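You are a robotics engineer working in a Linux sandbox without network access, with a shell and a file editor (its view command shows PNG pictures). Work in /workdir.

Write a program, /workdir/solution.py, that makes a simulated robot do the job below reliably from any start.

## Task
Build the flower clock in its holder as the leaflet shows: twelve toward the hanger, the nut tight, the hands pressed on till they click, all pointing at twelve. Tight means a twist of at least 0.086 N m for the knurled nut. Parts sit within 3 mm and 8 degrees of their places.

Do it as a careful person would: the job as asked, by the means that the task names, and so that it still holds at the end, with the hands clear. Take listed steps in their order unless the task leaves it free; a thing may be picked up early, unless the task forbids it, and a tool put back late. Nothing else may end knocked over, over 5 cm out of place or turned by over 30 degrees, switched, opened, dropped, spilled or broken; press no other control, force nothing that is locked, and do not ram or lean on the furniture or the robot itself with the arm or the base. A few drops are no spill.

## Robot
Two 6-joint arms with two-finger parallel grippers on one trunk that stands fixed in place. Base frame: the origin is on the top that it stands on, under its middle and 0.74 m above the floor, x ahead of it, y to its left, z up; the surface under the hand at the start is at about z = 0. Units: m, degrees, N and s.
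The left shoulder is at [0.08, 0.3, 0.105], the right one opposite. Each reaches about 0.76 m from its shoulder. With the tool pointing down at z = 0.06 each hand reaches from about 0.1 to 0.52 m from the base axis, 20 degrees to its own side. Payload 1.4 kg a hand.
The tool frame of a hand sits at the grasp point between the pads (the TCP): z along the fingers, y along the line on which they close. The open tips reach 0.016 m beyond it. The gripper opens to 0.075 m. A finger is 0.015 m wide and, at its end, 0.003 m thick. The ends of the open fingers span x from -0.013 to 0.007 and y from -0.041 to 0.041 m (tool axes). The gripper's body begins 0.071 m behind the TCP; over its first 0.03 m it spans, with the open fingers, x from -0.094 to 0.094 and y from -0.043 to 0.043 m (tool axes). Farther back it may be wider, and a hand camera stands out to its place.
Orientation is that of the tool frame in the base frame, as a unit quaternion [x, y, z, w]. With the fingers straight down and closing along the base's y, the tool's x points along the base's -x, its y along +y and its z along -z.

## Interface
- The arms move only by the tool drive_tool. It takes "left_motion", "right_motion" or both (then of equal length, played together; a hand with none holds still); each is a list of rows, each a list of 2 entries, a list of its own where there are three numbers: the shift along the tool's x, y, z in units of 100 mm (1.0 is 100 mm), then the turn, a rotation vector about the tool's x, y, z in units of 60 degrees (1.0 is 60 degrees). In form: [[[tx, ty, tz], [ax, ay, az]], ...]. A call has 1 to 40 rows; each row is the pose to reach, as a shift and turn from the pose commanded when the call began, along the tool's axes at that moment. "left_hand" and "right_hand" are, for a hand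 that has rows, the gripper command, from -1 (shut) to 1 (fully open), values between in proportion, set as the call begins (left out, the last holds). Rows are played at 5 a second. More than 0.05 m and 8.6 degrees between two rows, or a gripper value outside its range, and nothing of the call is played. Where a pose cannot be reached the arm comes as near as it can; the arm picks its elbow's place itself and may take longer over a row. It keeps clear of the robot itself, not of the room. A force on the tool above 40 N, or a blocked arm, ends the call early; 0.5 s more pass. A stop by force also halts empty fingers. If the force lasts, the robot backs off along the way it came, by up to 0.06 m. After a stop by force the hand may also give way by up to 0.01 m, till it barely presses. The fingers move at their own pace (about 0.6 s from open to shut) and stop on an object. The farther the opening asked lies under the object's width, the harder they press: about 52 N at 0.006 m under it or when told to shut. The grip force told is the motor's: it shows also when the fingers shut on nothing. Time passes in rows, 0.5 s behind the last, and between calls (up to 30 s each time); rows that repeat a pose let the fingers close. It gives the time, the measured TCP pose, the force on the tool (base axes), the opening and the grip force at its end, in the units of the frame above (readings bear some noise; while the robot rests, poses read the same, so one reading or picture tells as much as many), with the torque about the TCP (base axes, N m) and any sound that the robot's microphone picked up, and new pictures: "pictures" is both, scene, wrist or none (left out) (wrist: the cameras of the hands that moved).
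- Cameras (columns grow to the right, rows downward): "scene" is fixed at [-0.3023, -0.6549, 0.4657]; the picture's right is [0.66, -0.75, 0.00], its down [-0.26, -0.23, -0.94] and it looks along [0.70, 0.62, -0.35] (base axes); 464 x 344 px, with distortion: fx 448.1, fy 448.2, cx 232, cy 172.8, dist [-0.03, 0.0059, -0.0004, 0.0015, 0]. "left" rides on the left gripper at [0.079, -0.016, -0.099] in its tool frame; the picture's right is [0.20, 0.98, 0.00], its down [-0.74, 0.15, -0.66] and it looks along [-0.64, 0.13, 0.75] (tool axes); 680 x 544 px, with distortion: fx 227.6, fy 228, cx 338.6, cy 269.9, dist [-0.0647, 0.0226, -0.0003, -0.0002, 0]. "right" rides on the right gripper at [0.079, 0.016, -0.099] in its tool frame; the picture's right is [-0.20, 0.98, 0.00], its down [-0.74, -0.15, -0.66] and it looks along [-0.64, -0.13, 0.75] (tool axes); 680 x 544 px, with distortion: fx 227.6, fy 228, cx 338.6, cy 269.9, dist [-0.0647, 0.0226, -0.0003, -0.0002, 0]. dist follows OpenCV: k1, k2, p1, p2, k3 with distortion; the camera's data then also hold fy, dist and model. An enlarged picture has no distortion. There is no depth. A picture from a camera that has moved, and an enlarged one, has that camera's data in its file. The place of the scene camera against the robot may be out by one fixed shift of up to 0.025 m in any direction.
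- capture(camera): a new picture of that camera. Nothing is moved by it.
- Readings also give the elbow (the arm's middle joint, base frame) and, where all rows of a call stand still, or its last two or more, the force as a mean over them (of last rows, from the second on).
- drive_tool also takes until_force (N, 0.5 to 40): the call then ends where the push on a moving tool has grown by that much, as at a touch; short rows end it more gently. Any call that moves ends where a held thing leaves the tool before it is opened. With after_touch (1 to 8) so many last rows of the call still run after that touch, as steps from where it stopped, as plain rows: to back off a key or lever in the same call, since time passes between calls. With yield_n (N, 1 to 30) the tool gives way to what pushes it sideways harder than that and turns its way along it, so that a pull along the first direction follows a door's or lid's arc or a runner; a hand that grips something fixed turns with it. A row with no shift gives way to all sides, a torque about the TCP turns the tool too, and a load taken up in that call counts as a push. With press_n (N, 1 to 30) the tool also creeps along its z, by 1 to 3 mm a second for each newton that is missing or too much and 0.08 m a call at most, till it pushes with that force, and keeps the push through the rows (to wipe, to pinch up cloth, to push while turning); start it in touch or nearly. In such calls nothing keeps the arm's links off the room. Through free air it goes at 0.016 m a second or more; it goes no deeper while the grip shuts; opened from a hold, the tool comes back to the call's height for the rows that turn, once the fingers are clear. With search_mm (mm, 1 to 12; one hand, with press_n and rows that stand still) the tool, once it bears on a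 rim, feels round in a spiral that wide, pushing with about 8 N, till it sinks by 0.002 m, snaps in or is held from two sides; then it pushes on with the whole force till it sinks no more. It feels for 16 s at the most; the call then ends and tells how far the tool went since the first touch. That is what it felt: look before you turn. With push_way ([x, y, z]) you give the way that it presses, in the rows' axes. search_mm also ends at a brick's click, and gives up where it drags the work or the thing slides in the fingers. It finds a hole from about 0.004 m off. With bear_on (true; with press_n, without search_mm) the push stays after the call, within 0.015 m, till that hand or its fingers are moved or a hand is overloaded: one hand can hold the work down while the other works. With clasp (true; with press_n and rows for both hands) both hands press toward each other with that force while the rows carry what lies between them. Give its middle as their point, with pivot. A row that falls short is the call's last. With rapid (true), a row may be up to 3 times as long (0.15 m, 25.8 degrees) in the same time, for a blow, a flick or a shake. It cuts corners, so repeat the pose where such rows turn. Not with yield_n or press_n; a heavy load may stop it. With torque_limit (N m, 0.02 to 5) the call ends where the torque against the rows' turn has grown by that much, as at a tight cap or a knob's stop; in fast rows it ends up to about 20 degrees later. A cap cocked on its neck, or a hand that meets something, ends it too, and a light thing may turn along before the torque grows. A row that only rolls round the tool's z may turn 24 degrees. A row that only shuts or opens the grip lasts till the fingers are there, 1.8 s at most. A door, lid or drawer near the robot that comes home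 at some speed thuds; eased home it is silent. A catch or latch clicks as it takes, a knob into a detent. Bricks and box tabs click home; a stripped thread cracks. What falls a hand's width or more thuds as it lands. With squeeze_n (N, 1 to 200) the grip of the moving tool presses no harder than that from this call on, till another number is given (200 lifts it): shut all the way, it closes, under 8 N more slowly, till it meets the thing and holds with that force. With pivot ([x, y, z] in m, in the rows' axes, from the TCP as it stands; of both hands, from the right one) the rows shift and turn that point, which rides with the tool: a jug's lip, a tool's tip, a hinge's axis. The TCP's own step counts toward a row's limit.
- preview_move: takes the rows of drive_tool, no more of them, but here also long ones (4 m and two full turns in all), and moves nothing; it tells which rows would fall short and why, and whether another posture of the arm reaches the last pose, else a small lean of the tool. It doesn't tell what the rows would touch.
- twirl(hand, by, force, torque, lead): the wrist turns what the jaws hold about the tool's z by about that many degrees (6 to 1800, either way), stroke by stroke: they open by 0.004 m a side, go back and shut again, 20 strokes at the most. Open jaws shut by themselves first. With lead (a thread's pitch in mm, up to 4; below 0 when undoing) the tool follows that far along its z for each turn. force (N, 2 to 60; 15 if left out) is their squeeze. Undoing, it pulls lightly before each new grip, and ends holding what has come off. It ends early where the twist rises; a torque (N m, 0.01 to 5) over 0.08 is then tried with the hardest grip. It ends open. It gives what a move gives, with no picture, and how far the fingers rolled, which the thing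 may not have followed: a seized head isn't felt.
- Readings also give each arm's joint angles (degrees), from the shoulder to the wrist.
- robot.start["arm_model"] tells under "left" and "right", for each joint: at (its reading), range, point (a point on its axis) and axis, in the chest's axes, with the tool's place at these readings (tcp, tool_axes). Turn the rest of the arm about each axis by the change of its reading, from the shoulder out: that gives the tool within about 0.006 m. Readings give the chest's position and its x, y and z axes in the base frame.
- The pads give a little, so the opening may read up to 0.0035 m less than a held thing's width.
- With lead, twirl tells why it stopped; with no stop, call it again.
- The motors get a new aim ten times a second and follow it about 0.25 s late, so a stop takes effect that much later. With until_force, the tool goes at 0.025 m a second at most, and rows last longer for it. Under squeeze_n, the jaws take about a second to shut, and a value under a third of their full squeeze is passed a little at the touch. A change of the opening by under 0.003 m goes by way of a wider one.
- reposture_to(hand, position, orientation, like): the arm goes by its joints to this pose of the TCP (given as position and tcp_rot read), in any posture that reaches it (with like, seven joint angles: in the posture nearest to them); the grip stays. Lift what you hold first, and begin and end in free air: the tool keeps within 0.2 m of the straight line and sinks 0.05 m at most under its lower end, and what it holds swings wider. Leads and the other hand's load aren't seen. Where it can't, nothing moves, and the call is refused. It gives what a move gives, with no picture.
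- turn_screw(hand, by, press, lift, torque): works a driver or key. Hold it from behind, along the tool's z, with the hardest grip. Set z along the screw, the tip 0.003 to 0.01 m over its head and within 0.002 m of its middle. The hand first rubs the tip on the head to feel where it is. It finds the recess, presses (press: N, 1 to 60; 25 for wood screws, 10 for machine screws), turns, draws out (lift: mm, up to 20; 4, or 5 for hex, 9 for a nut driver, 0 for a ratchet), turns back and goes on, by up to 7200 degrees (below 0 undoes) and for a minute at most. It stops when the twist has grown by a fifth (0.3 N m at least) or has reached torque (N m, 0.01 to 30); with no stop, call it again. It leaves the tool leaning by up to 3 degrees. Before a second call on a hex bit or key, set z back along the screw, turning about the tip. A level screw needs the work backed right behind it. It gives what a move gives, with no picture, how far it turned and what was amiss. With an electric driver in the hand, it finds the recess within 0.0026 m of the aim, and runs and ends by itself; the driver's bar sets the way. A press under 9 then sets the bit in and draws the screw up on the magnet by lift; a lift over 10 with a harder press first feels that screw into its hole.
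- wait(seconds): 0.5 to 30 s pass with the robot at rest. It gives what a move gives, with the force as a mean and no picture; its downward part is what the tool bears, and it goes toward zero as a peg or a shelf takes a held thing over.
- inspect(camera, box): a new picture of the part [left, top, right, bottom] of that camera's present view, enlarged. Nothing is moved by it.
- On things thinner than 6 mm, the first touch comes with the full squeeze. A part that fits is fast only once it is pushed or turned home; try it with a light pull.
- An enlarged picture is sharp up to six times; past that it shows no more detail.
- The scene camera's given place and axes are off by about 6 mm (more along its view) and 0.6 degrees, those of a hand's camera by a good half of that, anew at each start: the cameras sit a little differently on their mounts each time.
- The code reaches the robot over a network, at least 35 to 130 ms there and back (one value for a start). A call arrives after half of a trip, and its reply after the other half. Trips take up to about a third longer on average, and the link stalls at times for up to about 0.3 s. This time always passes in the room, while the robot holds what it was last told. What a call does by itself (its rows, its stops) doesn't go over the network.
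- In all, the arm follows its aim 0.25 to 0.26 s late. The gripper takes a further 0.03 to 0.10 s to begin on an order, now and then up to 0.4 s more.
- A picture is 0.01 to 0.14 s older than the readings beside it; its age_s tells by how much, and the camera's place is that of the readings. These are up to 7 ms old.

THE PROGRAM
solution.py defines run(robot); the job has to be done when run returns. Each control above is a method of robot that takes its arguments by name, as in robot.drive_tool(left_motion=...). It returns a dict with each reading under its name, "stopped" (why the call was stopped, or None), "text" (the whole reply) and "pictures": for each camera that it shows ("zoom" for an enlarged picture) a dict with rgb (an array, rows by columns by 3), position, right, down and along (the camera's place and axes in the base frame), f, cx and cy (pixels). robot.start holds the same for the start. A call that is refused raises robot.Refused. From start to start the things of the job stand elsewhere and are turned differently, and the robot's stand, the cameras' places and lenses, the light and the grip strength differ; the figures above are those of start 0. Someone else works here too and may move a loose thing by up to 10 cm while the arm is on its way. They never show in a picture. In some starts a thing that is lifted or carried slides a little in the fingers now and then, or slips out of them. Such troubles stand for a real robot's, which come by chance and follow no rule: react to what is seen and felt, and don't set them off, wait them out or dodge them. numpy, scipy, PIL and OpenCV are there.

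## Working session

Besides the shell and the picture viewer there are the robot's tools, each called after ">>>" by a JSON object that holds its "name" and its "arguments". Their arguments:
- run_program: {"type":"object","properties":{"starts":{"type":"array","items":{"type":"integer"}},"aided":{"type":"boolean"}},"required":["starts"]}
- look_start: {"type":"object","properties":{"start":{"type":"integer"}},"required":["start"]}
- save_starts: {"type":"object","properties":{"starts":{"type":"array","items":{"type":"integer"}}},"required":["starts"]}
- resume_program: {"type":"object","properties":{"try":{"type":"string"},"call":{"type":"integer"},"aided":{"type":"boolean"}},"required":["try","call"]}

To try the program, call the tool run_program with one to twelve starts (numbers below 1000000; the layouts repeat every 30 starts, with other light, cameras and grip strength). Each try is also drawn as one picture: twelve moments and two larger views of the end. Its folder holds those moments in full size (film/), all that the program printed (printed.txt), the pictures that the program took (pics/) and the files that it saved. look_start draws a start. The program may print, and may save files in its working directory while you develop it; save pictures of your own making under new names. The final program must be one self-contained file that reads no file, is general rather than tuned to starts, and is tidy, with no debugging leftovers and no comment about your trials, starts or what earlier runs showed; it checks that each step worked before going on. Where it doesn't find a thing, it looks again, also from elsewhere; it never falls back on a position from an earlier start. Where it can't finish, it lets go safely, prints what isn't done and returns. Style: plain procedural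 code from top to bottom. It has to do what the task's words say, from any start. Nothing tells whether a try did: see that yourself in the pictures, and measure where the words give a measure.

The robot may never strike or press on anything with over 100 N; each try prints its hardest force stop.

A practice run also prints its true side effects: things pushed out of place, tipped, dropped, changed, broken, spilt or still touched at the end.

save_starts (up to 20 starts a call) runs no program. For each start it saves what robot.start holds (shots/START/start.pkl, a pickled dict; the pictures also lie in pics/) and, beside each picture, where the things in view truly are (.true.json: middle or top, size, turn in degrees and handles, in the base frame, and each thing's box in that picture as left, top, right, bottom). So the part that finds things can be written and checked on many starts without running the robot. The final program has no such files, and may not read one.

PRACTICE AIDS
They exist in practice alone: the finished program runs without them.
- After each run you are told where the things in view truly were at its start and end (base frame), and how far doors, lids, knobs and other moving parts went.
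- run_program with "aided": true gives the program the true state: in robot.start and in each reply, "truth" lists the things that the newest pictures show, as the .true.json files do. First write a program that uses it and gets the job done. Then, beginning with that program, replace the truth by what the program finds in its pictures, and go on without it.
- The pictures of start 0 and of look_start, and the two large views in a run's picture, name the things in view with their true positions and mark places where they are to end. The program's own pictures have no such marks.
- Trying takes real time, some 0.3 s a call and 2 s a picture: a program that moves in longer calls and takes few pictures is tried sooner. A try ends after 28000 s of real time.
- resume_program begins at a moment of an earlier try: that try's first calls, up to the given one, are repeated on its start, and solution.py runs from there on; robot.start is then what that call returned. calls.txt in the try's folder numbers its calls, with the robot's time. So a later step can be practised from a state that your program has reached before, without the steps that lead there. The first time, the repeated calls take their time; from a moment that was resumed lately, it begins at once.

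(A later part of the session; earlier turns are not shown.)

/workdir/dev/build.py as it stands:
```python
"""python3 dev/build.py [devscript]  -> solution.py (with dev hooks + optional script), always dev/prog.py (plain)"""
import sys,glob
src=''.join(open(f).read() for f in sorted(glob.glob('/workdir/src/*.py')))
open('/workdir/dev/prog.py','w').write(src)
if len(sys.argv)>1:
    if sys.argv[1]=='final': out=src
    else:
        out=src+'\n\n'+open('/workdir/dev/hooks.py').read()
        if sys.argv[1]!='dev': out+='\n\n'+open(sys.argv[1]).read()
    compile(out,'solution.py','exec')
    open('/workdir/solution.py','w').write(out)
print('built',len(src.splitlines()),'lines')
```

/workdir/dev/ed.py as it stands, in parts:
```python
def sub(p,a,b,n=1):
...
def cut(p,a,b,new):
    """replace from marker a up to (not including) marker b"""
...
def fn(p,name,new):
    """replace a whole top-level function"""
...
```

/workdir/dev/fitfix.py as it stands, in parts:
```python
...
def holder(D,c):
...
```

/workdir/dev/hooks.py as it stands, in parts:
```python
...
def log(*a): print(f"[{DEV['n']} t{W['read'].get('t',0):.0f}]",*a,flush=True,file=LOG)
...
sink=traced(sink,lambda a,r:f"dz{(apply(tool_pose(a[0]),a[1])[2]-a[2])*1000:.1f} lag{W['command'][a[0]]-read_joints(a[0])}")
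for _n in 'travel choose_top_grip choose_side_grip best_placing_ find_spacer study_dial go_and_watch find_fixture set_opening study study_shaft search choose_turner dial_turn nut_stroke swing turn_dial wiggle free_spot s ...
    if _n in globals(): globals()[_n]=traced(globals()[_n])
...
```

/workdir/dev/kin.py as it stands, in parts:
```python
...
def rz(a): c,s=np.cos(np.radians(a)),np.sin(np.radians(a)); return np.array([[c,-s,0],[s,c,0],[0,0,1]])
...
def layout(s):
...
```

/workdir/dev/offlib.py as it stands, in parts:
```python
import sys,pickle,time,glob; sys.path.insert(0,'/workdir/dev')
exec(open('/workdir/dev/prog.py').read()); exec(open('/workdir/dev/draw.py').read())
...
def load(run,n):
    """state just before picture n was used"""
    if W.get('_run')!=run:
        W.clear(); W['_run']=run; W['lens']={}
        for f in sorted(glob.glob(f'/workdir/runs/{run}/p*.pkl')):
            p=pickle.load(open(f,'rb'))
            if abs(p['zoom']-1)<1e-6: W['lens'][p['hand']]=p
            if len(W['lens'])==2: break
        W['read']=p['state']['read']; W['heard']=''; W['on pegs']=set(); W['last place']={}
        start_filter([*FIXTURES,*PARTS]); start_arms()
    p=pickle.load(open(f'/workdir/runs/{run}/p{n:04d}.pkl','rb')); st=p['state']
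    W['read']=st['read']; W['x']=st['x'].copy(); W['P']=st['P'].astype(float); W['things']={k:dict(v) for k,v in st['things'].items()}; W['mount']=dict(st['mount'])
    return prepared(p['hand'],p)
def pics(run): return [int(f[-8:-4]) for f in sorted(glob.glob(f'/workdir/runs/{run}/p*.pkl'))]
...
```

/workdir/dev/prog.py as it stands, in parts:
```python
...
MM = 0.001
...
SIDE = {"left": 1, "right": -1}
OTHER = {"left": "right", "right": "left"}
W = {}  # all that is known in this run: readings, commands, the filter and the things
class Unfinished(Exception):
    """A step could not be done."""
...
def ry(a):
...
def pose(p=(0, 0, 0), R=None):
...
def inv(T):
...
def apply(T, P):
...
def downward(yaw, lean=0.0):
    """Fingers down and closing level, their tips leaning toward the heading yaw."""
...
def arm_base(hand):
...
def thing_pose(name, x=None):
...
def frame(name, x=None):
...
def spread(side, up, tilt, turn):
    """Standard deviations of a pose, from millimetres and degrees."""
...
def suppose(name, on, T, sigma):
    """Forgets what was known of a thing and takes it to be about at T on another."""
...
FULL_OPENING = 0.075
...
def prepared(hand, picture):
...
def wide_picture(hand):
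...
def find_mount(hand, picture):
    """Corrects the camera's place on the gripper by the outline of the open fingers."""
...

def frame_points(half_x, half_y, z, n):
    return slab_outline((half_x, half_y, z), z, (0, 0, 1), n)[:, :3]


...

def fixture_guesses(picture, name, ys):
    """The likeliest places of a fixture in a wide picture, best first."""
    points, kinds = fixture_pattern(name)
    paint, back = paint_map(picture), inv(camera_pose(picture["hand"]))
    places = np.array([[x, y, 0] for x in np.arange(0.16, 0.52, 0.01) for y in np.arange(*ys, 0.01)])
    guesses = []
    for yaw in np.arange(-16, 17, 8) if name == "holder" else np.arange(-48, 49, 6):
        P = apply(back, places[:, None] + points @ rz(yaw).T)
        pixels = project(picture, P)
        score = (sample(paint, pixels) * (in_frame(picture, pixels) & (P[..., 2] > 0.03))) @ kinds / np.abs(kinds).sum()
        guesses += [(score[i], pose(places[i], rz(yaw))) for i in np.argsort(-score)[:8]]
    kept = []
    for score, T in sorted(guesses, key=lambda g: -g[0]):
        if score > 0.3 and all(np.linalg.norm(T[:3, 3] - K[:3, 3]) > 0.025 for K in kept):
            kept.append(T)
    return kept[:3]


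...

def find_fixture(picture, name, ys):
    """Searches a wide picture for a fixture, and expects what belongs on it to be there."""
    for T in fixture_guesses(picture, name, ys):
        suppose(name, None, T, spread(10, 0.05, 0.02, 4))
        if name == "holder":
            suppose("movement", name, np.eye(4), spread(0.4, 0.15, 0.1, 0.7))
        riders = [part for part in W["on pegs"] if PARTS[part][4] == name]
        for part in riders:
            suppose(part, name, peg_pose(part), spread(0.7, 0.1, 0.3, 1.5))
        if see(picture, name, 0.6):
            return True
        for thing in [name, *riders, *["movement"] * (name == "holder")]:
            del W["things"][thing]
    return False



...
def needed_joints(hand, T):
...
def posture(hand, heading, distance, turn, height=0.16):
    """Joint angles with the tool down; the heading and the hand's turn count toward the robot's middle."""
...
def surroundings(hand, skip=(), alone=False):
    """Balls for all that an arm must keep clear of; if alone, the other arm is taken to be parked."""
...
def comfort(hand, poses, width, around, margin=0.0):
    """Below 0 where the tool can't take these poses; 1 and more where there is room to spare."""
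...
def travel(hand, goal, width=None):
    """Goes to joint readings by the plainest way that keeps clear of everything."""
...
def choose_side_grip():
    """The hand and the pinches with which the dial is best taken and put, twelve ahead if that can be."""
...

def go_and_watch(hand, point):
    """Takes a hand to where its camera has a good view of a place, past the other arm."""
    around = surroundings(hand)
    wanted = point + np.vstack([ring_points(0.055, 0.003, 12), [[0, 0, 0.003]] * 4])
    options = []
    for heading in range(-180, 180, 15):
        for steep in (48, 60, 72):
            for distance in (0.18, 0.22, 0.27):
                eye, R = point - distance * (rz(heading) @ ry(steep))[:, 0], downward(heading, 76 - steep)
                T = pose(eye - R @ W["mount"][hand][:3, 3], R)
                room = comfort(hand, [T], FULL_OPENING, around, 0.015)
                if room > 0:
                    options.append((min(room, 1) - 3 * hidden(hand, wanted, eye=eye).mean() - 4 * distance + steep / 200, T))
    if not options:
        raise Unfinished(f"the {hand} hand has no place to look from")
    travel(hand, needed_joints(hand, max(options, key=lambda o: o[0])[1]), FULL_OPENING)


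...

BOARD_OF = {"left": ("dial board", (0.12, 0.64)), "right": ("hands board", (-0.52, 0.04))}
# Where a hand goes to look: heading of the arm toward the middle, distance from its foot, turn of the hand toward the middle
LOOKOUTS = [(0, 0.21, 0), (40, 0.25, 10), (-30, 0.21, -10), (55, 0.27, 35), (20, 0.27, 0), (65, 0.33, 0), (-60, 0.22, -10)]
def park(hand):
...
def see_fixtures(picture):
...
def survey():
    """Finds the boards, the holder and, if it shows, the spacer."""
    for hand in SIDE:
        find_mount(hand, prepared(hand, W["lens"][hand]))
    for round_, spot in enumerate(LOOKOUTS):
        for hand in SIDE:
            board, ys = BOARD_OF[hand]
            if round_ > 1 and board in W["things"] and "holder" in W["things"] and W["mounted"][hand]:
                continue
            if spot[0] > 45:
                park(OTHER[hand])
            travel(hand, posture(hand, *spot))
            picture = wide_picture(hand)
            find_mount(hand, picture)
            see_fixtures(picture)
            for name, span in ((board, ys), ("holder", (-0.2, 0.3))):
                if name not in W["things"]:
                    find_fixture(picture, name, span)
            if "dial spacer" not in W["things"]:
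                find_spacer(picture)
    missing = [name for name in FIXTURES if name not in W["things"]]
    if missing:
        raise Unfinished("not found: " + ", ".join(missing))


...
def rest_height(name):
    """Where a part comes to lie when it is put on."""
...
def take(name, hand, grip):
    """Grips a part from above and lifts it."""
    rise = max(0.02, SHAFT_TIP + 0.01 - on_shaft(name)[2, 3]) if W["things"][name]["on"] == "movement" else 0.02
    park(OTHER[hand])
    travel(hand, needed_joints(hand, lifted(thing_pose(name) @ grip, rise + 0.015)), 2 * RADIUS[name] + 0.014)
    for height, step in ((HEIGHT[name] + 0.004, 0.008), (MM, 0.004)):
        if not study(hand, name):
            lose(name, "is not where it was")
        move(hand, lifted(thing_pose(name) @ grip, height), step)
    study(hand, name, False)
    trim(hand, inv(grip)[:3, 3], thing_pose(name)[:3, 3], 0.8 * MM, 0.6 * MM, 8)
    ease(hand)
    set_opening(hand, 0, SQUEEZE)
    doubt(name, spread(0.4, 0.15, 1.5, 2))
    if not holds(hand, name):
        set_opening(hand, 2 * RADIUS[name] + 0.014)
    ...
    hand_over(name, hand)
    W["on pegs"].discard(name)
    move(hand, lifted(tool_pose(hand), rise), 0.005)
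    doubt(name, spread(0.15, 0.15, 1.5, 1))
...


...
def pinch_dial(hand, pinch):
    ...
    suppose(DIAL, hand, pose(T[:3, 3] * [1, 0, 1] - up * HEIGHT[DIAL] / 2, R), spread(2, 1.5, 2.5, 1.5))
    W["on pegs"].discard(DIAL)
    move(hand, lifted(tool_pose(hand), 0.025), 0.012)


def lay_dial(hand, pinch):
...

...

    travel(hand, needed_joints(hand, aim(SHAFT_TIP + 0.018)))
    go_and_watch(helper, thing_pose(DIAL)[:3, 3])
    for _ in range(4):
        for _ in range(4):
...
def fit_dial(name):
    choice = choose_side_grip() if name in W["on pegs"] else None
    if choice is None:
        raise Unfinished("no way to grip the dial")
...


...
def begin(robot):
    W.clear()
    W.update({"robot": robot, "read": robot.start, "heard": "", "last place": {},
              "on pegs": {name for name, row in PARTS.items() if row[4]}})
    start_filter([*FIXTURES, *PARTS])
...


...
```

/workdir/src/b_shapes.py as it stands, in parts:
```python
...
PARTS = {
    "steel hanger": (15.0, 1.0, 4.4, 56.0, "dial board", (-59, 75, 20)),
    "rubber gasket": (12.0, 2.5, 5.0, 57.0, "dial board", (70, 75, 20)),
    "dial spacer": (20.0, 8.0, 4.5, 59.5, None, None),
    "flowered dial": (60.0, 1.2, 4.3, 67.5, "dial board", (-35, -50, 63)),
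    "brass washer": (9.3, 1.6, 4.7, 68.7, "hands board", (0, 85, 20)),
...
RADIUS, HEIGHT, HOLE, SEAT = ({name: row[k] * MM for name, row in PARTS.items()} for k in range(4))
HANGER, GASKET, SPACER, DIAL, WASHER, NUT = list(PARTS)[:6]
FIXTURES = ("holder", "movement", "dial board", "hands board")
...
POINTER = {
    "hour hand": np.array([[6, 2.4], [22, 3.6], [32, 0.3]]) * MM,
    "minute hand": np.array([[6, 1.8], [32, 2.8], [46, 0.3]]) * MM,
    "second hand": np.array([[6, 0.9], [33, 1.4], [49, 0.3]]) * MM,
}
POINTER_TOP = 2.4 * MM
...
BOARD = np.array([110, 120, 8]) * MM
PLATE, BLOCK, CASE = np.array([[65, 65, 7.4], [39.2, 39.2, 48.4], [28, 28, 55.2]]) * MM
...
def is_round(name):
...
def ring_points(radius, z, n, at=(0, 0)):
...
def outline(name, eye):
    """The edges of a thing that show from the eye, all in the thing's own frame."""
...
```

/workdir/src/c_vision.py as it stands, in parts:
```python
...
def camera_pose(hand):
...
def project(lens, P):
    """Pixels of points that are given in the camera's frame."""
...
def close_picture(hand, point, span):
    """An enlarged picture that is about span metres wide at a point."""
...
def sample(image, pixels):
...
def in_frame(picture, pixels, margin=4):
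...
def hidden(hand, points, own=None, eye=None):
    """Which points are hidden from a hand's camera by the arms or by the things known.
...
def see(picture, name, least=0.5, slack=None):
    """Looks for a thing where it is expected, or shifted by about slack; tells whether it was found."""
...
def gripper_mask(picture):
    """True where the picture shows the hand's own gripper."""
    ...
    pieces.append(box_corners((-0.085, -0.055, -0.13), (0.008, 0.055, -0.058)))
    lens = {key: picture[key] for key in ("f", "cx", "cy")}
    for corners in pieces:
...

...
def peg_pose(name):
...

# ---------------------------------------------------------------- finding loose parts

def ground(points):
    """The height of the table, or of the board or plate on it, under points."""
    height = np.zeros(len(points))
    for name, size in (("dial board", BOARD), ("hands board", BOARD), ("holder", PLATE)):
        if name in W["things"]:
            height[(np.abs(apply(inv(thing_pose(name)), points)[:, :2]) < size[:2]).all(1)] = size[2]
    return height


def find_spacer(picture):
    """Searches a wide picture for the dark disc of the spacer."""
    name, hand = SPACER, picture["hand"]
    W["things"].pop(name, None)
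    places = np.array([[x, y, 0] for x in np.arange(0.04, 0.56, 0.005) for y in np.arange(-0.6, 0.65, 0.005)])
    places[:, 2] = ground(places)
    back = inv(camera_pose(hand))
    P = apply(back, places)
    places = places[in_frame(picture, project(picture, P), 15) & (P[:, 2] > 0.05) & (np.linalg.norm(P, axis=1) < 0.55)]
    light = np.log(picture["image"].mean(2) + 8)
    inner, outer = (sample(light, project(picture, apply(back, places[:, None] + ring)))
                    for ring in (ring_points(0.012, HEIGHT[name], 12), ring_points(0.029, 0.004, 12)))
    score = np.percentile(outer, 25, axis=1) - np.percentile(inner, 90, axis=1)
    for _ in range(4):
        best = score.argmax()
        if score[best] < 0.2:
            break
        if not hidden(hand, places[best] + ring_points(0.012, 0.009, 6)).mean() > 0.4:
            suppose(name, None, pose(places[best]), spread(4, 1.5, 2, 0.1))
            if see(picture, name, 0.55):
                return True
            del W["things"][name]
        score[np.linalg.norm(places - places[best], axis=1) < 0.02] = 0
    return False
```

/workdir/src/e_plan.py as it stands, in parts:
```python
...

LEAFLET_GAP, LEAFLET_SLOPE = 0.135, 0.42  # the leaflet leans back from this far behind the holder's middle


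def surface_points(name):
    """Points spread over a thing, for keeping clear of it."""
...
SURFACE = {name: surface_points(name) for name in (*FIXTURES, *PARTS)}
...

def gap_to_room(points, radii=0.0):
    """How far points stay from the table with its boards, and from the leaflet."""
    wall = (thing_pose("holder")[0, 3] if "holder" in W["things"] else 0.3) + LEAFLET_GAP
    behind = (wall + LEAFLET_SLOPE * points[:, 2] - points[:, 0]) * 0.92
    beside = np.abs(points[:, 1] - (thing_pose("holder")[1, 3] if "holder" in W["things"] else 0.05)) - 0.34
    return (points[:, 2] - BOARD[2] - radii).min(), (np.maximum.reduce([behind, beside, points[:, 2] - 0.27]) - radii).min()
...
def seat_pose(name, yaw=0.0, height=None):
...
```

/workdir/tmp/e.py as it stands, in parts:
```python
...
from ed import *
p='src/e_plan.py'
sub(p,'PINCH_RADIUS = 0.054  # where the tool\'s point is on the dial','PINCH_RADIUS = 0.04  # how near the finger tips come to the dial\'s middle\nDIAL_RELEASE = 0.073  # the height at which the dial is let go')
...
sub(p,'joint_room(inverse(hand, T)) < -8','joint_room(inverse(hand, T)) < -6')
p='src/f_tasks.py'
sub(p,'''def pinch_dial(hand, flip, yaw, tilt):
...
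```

View /workdir/tmp/m.png

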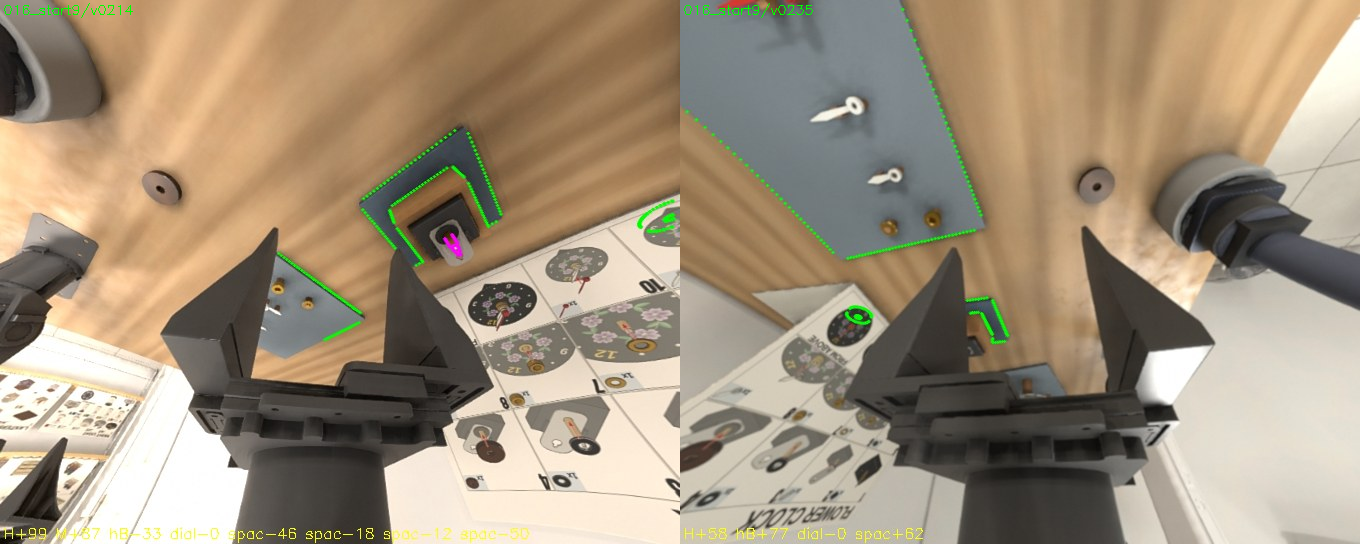

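```bash
cd /workdir && python3 - <<'E'
import sys; sys.path.insert(0,'/workdir/dev')
from ed import *
cut('src/c_vision.py','''

# ---------------------------------------------------------------- finding loose parts''',None,'''
# ---------------------------------------------------------------- finding loose parts

def ground(points):
    """The height of what a part would lie on at these places."""
    height = np.zeros(points.shape[:-1])
    for name, size in (("dial board", BOARD), ("hands board", BOARD), ("holder", PLATE), ("holder", BLOCK), ("movement", CASE)):
        if name in W["things"]:
            height[(np.abs(apply(inv(thing_pose(name)), points)[..., :2]) < size[:2]).all(-1)] = size[2]
    for name in (SPACER, DIAL):
        if W["things"].get(name, {}).get("on") in FIXTURES:
            middle = thing_pose(name)[:3, 3]
            height[np.linalg.norm((points - middle)[..., :2], axis=-1) < RADIUS[name]] = middle[2] + HEIGHT[name]
    return height


def leaflet_gap(points):
    """About how far points stay from the leaflet, which leans back behind the holder."""
    x, y = thing_pose("holder")[:2, 3] if "holder" in W["things"] else (0.3, 0.05)
    ahead = (x + 0.135 + 0.42 * points[..., 2] - points[..., 0]) * 0.92
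    return np.maximum.reduce([ahead, np.abs(points[..., 1] - y) - 0.34, points[..., 2] - 0.27])


def shape_guesses(picture, name, middle, reach, cell):
    """Poses near a place at which the picture, as seen from straight above, has edges like a part's outline; best first."""
    steps = np.arange(-reach, reach, cell)
    places = np.stack(np.meshgrid(middle[0] + steps, middle[1] + steps, 0), -1)[:, :, 0]
    places[..., 2] = ground(places)
    P = apply(inv(camera_pose(picture["hand"])), places + [0, 0, POINTER_TOP if name in POINTER else HEIGHT[name]])
    pixels = project(picture, P)
    shown = in_frame(picture, pixels) & (np.hypot(P[..., 0], P[..., 1]) < 1.7 * P[..., 2]) & (leaflet_gap(places) > -0.015)
    shown &= sample(gripper_mask(picture).astype(np.float32), pixels) == 0
    view = cv2.GaussianBlur(np.log(sample(picture["image"], pixels) + 30), (0, 0), 0.8)
    down, across = np.gradient(view, axis=(0, 1))
    slope = across + 1j * down
    grain = (slope ** 2).sum(-1) / ((np.abs(slope) ** 2).sum(-1) + 0.05 ** 2) * shown
    edges = outline(name, np.array([1e-3, 0, 1]))
    half = int(np.hypot(edges[:, 0], edges[:, 1]).max() / cell) + 2
    scores, yaws = [], [0] if is_round(name) or name == DIAL else np.arange(0, 360, 6)
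    for yaw in yaws:
        column, row = ((edges[:, :3] @ rz(yaw).T)[:, :2] / cell + half).round().astype(int).T
        kernel = np.zeros((2 * half + 1, 2 * half + 1), complex)
        np.add.at(kernel, (row, column), -((edges[:, 3:6] @ rz(yaw).T) @ [1, 1j, 0]) ** 2 / len(edges))
        scores.append(sum(cv2.filter2D(part(grain).astype(np.float32), -1, part(kernel), borderType=cv2.BORDER_CONSTANT)
                          for part in (np.real, np.imag)))
    score, turn = np.max(scores, 0) * shown, np.argmax(scores, 0)
    peaks = np.argwhere((score > 0.2) & (score == cv2.dilate(score, np.ones((15, 15), np.uint8))))
    return [pose(places[i, j], rz(yaws[turn[i, j]])) for i, j in sorted(peaks, key=lambda peak: -score[tuple(peak)])[:12]]


def explained(hand, name, T):
    """Whether what shows at a guessed pose is something else that is known."""
    pegs = [apply(thing_pose(row[4]), peg_pose(part)[:3, 3] * [1, 1, z]) for part, row in PARTS.items()
            if row[4] in W["things"] for z in (0.4, 1)]
    eye = camera_pose(hand)[:3, 3]
    ray = (T[:3, 3] - eye) / np.linalg.norm(T[:3, 3] - eye)
    return (min(np.linalg.norm(np.cross(p - eye, ray)) for p in [*pegs, seat_pose(NUT)[:3, 3]]) < 6 * MM
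            or hidden(hand, apply(T, SURFACE[name] + [0, 0, 2 * MM])).mean() > 0.45)


def find_loose(picture, name):
    """Searches a wide picture for a part that lies about, and makes sure in an enlarged one."""
    hand = picture["hand"]
    guesses = shape_guesses(picture, name, camera_pose(hand)[:2, 3], 0.36, 1.4 * MM)
    for guess in [T for T in guesses if not explained(hand, name, T)][:3]:
        size = np.ptp(SURFACE[name], axis=0).max()
        close = close_picture(hand, guess[:3, 3], size + 0.08)
        for T in shape_guesses(close, name, guess[:2, 3], size + 0.015, 0.6 * MM)[:2]:
            suppose(name, None, T, spread(2, 1.5, 4, 0.1 if is_round(name) else 4))
            if see(close, name, 0.7):
                return True
            del W["things"][name]
    return False
''')
sub('src/e_plan.py','''LEAFLET_GAP, LEAFLET_SLOPE = 0.135, 0.42  # the leaflet leans back from this far behind the holder's middle


''','')
fn('src/e_plan.py','gap_to_room','''
def gap_to_room(points, radii=0.0):
    """How far points stay from the table with its boards, and from the leaflet."""
    return (points[:, 2] - BOARD[2] - radii).min(), (leaflet_gap(points) - radii).min()
''')
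sub('src/c_vision.py','''    lens = {key: picture[key] for key in ("f", "cx", "cy")}''','''    lens = {key: picture[key] for key in ("f", "cx", "cy")}''')
E
python3 dev/build.py; cat > dev/t_find.py <<'E'
exec(open('/workdir/dev/offlib.py').read())
from kin import layout
for run in sys.argv[1:]:
    s=int(run.split('start')[1]); tp=np.array(layout(s%30)['dial spacer']['centre'])-[0,0,.004]; out=[]; ts=[]
    for n in pics(run):
        p=load(run,n)
        if p['zoom']>1.01 or 'holder' not in W['things']: continue
        if W['things'].get(SPACER,{}).get('on'): break
        h=p['hand']; see_fixtures(p); W['things'].pop(SPACER,None)
        P=apply(inv(camera_pose(h)),tp)
        vis=in_frame(p,project(p,P),10) and P[2]>0.05 and hidden(h,tp+ring_points(.02,.008,12)).mean()<0.3
        if not vis: continue
        t0=time.time(); g=shape_guesses(p,SPACER,camera_pose(h)[:2,3],0.36,1.4*MM); g2=[T for T in g if not explained(h,SPACER,T)]; ts.append(time.time()-t0)
        r=[i for i,T in enumerate(g2) if np.linalg.norm(T[:2,3]-tp[:2])<0.02]
        out.append(f"{n}{h[0]}:d{np.linalg.norm((tp-camera_pose(h)[:3,3])[:2])*100:.0f}:{r[0] if r else '-'}/{len(g2)}")
    print(run,' '.join(out),f'{np.mean(ts):.2f}s' if ts else '')
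E
python3 dev/t_find.py $(ls runs | grep '^016')
```

```text
built 1906 lines
016_start0 8r:d19:0/9 16r:d21:0/6 40l:d30:0/6 0.53s
016_start1 16r:d30:0/5 23l:d76:-/3 39l:d32:0/6 42l:d32:0/6 54l:d31:0/6 79l:d32:0/6 158r:d12:0/4 161r:d13:0/8 0.48s
016_start14 8r:d10:0/7 16r:d12:0/4 0.41s
016_start2 12l:d19:0/7 116l:d10:0/7 119l:d11:0/7 126l:d10:0/6 145l:d10:0/6 153l:d11:0/4 156l:d11:0/9 0.48s
016_start3 8r:d39:0/4 12l:d34:0/7 16r:d33:0/4 23l:d55:-/5 26l:d55:-/4 44l:d23:0/6 53l:d22:0/6 74l:d22:0/7 141l:d24:0/6 149l:d11:0/5 152l:d12:0/4 0.42s
016_start4 8r:d19:0/8 16r:d14:0/5 0.42s
016_start5 12l:d23:0/9 16r:d15:0/9 156l:d10:0/3 159l:d10:0/2 0.42s
016_start9 12l:d24:0/8 16r:d16:0/5 141l:d40:0/8 144l:d40:0/8 207r:d16:0/5 214l:d24:0/6 235r:d13:0/9 0.43s
```

```bash
cd /workdir && python3 - <<'E'
import sys; sys.path.insert(0,'/workdir/dev')
from ed import *
sub('src/c_vision.py','''def shape_guesses(picture, name, middle, reach, cell):
    """Poses near a place at which the picture, as seen from straight above, has edges like a part's outline; best first."""''','''def shape_guesses(picture, name, middle, reach, cell, height=None):
    """Poses near a place at which the picture, as seen from straight above, has edges like a part's; best first."""''')
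sub('src/c_vision.py','''    places[..., 2] = ground(places)
    P = apply(inv(camera_pose(picture["hand"]))''','''    places[..., 2] = ground(places) if height is None else height
    P = apply(inv(camera_pose(picture["hand"]))''')
fn('src/c_vision.py','find_loose','''
def find_near(hand, name, place, on=None):
    """Looks closely for a part that lies about at a place, loose or with its hole over a pin of another thing."""
    size = np.ptp(SURFACE[name], axis=0).max()
    picture = close_picture(hand, place, size + 0.08)
    for T in shape_guesses(picture, name, place, size + 0.015, 0.6 * MM, place[2] if on else None)[:2]:
        if not on or np.linalg.norm(T[:3, 3] - place) < 5 * MM:
            suppose(name, on, inv(frame(on)) @ T, spread(2, 1.5, 4, 0.1 if is_round(name) else 4))
            if see(picture, name, 0.7):
                return True
            del W["things"][name]
    return False


def find_loose(picture, name):
    """Searches a wide picture for a part that lies about."""
    hand = picture["hand"]
    guesses = [T for T in shape_guesses(picture, name, camera_pose(hand)[:2, 3], 0.36, 1.4 * MM) if not explained(hand, name, T)]
    return any(find_near(hand, name, T[:3, 3]) for T in guesses[:3])


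def in_view(picture, point):
    P = apply(inv(camera_pose(picture["hand"])), point)
    return 0.05 < P[2] and np.linalg.norm(P) < 0.35 and in_frame(picture, project(picture, P), 20)
''')
fn('src/c_vision.py','find_fixture','''
def find_fixture(picture, name):
    """Searches a wide picture for a fixture, and expects what belongs on it to be there."""
    before = W["x"].copy(), W["P"].copy(), dict(W["things"])
    for T in fixture_guesses(picture, name):
        suppose(name, None, T, spread(10, 0.05, 0.02, 4))
        if name == "holder" and "movement" not in W["things"]:
            suppose("movement", name, np.eye(4), spread(0.4, 0.15, 0.1, 0.7))
        for part in W["on pegs"]:
            if PARTS[part][4] == name and name not in before[2]:
                suppose(part, name, peg_pose(part), spread(0.7, 0.1, 0.3, 1.5))
        if see(picture, name, 0.6):
            return True
        W["x"], W["P"], W["things"] = before[0].copy(), before[1].copy(), dict(before[2])
    return False
''')
sub('src/c_vision.py','def fixture_guesses(picture, name, ys):','def fixture_guesses(picture, name):')
sub('src/c_vision.py','np.arange(*ys, 0.01)','np.arange(*SEARCH_BAND[name], 0.01)')
sub('src/c_vision.py','''def frame_points(''','''SEARCH_BAND = {"dial board": (0.12, 0.64), "holder": (-0.2, 0.3), "hands board": (-0.52, 0.04)}  # along y


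def frame_points(''')
sub('src/f_tasks.py','''BOARD_OF = {"left": ("dial board", (0.12, 0.64)), "right": ("hands board", (-0.52, 0.04))}''','''BOARD_OF = {"left": "dial board", "right": "hands board"}''')
fn('src/f_tasks.py','survey','''
def look_out(hand, spot):
    if spot[0] > 45:
        park(OTHER[hand])
    travel(hand, posture(hand, *spot), FULL_OPENING)
    picture = wide_picture(hand)
    find_mount(hand, picture)
    see_fixtures(picture)
    return picture


def survey():
    """Finds the boards, the holder and, if it shows, the spacer."""
    for hand in SIDE:
        find_mount(hand, prepared(hand, W["lens"][hand]))
    for turn, spot in enumerate(LOOKOUTS):
        for hand in SIDE:
            wanted = [name for name in (BOARD_OF[hand], "holder") if name not in W["things"]]
            if turn < 2 or wanted or not W["mounted"][hand]:
                picture = look_out(hand, spot)
                for name in wanted:
                    find_fixture(picture, name)
                if turn and SPACER not in W["things"] and all(name in W["things"] for name in FIXTURES):
                    find_loose(picture, SPACER)
    missing = [name for name in FIXTURES if name not in W["things"]] + [f"{hand} fingers" for hand in SIDE if not W["mounted"][hand]]
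    if missing:
        raise Unfinished("not found: " + ", ".join(missing))
''')
fn('src/f_tasks.py','search','''
def look_for(picture, name):
    """Looks for a part on its peg, on the shaft and lying about."""
    hand, board = picture["hand"], PARTS[name][4]
    if board and in_view(picture, thing_pose(board)[:3, 3]) and not see(picture, board, 0.4):
        find_fixture(picture, board)
    pins = [(board, apply(thing_pose(board), peg_pose(name)[:3, 3]))] if board else []
    pins += [("movement", seat_pose(name, 0, rest_height(name))[:3, 3])] * (name in W["taken"])
    return any(in_view(picture, place) and find_near(hand, name, place, on) for on, place in pins) or find_loose(picture, name)


def search(name):
    """Looks around for a part that isn't where it was thought to be, first near its last place."""
    place = W["last place"].pop(name, np.array([0.25, -0.1, 0])) * [1, 1, 0]
    hands = sorted(SIDE, key=lambda hand: np.linalg.norm(place - arm_base(hand)))
    for hand in hands:
        spot = watching_joints(hand, place + [0, 0, ground(place[None])[0]], 0.22, True)
        if spot is not None:
            park(OTHER[hand])
            travel(hand, spot, FULL_OPENING)
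            picture = wide_picture(hand)
            see_fixtures(picture)
            if look_for(picture, name):
                return
    for hand in hands:
        park(OTHER[hand])
        if any(look_for(look_out(hand, spot), name) for spot in LOOKOUTS):
            return
    raise Unfinished(f"the {name} is nowhere to be seen")
''')
fn('src/e_plan.py','go_and_watch','''
def watching_joints(hand, point, nearest=0.18, alone=False):
    """Where a hand's camera has a good view of a place, past the other arm; None if there is no such pose."""
    around = surroundings(hand, [], alone)
    wanted = point + np.vstack([ring_points(0.055, 0.003, 12), [[0, 0, 0.003]] * 4])
    options = []
    for distance in nearest + np.array([0, 0.04, 0.09]):
        for heading in range(-180, 180, 15):
            for steep in (48, 60, 72):
                eye, R = point - distance * (rz(heading) @ ry(steep))[:, 0], downward(heading, 76 - steep)
                T = pose(eye - R @ W["mount"][hand][:3, 3], R)
                room = comfort(hand, [T], FULL_OPENING, around, 0.015)
                if room > 0:
                    unseen = 0 if alone else hidden(hand, wanted, eye=eye).mean()
                    options.append((min(room, 1) - 3 * unseen - 4 * (distance - nearest) + steep / 200, T))
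        if any(worth > 1.1 for worth, _ in options):
            break
    return needed_joints(hand, max(options, key=lambda o: o[0])[1]) if options else None
''')
sub('src/f_tasks.py','''    go_and_watch(helper, thing_pose(DIAL)[:3, 3])
''','''    spot = watching_joints(helper, thing_pose(DIAL)[:3, 3])
    if spot is None:
        raise Unfinished(f"the {helper} hand has no place to look from")
    travel(helper, spot, FULL_OPENING)
''')
sub('src/f_tasks.py','''    W["on pegs"].discard(name)
''','''    W["taken"].add(name)
''')
sub('src/f_tasks.py','''    W["on pegs"].discard(DIAL)
''','''    W["taken"].add(DIAL)
''')
sub('src/f_tasks.py','''    choice = choose_side_grip() if name in W["on pegs"] else None
''','''    if name not in W["things"]:
        search(name)
    choice = choose_side_grip() if W["things"][name]["on"] else None
''')
sub('src/c_vision.py','''        for part in W["on pegs"]:
            if PARTS''','''        for part in PARTS:
            if PARTS''')
sub('src/z_run.py','''"last place": {},
              "on pegs": {name for name, row in PARTS.items() if row[4]}})''','''"last place": {}, "taken": set()})''')
sub('dev/hooks.py','find_spacer study_dial go_and_watch','find_loose find_near study_dial')
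sub('dev/offlib.py',"W['on pegs']=set()","W['taken']=set()")
E
python3 dev/build.py dev/s1.py; grep -n "on pegs\|go_and_watch\|find_spacer" solution.py; python3 -m pyflakes dev/prog.py 2>&1 | head
```

```text
built 1941 lines
python3.13: No module named pyflakes
```

```bash
cd /workdir && cat > dev/lint.py <<'E'
import ast,sys,builtins,symtable
src=open(sys.argv[1]).read(); top=symtable.symtable(src,'x','exec')
defined={s.get_name() for s in top.get_symbols() if s.is_assigned() or s.is_imported() or s.is_namespace()}|set(dir(builtins))
used=set()
def walk(t):
    for s in t.get_symbols():
        if s.is_global() and s.is_referenced():
            used.add(s.get_name())
            if s.get_name() not in defined: print('undefined',s.get_name(),'in',t.get_name())
        if t.get_type()=='function' and s.is_local() and not s.is_referenced() and not s.get_name().startswith(('_','.')) and not any(s.get_name() in [x.get_name() for x in c.get_symbols()] for c in t.get_children()): print('unused local',s.get_name(),'in',t.get_name())
    for c in t.get_children(): walk(c)
walk(top)
print('unused:',[s.get_name() for s in top.get_symbols() if s.get_name() not in used and (s.is_assigned() or s.is_namespace())])
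print('long lines:',sum(len(l)>130 for l in src.splitlines()))
E
python3 dev/lint.py dev/prog.py; python3 dev/lint.py solution.py | grep undefined; rm -f runs/00*/p*.pkl
```

```text
unused local k in genexpr
unused local radius in disc_corners
unused local low in disc_corners
unused local high in disc_corners
unused local at in disc_corners
unused local width in finger_corners
unused local low in flanks
unused local high in flanks
unused local n in flanks
unused local a in outline
unused local b in outline
unused local hand in finger_outline
unused local P in finger_outline
unused local own in hidden
unused local middle in best_shift
unused local loose in match
unused local at in lambda
unused local T in start_cameras
unused local turn in shape_guesses
unused local back in as_rows
unused local grip in placing_comfort
unused local yaw in placing_comfort
unused local grip in free_spot
unused local tilt in lambda
unused local b in choose_side_grip
unused local put in choose_side_grip
unused local put_tilt in choose_side_grip
unused: ['solids_of', 'WIDE_F', 'surface_points', 'fit_ring', 'fit_hand', 'fit_dial', 'choose_turner', 'turn_dial', 'nut_stroke', 'run']
long lines: 5
undefined overlay in see
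```

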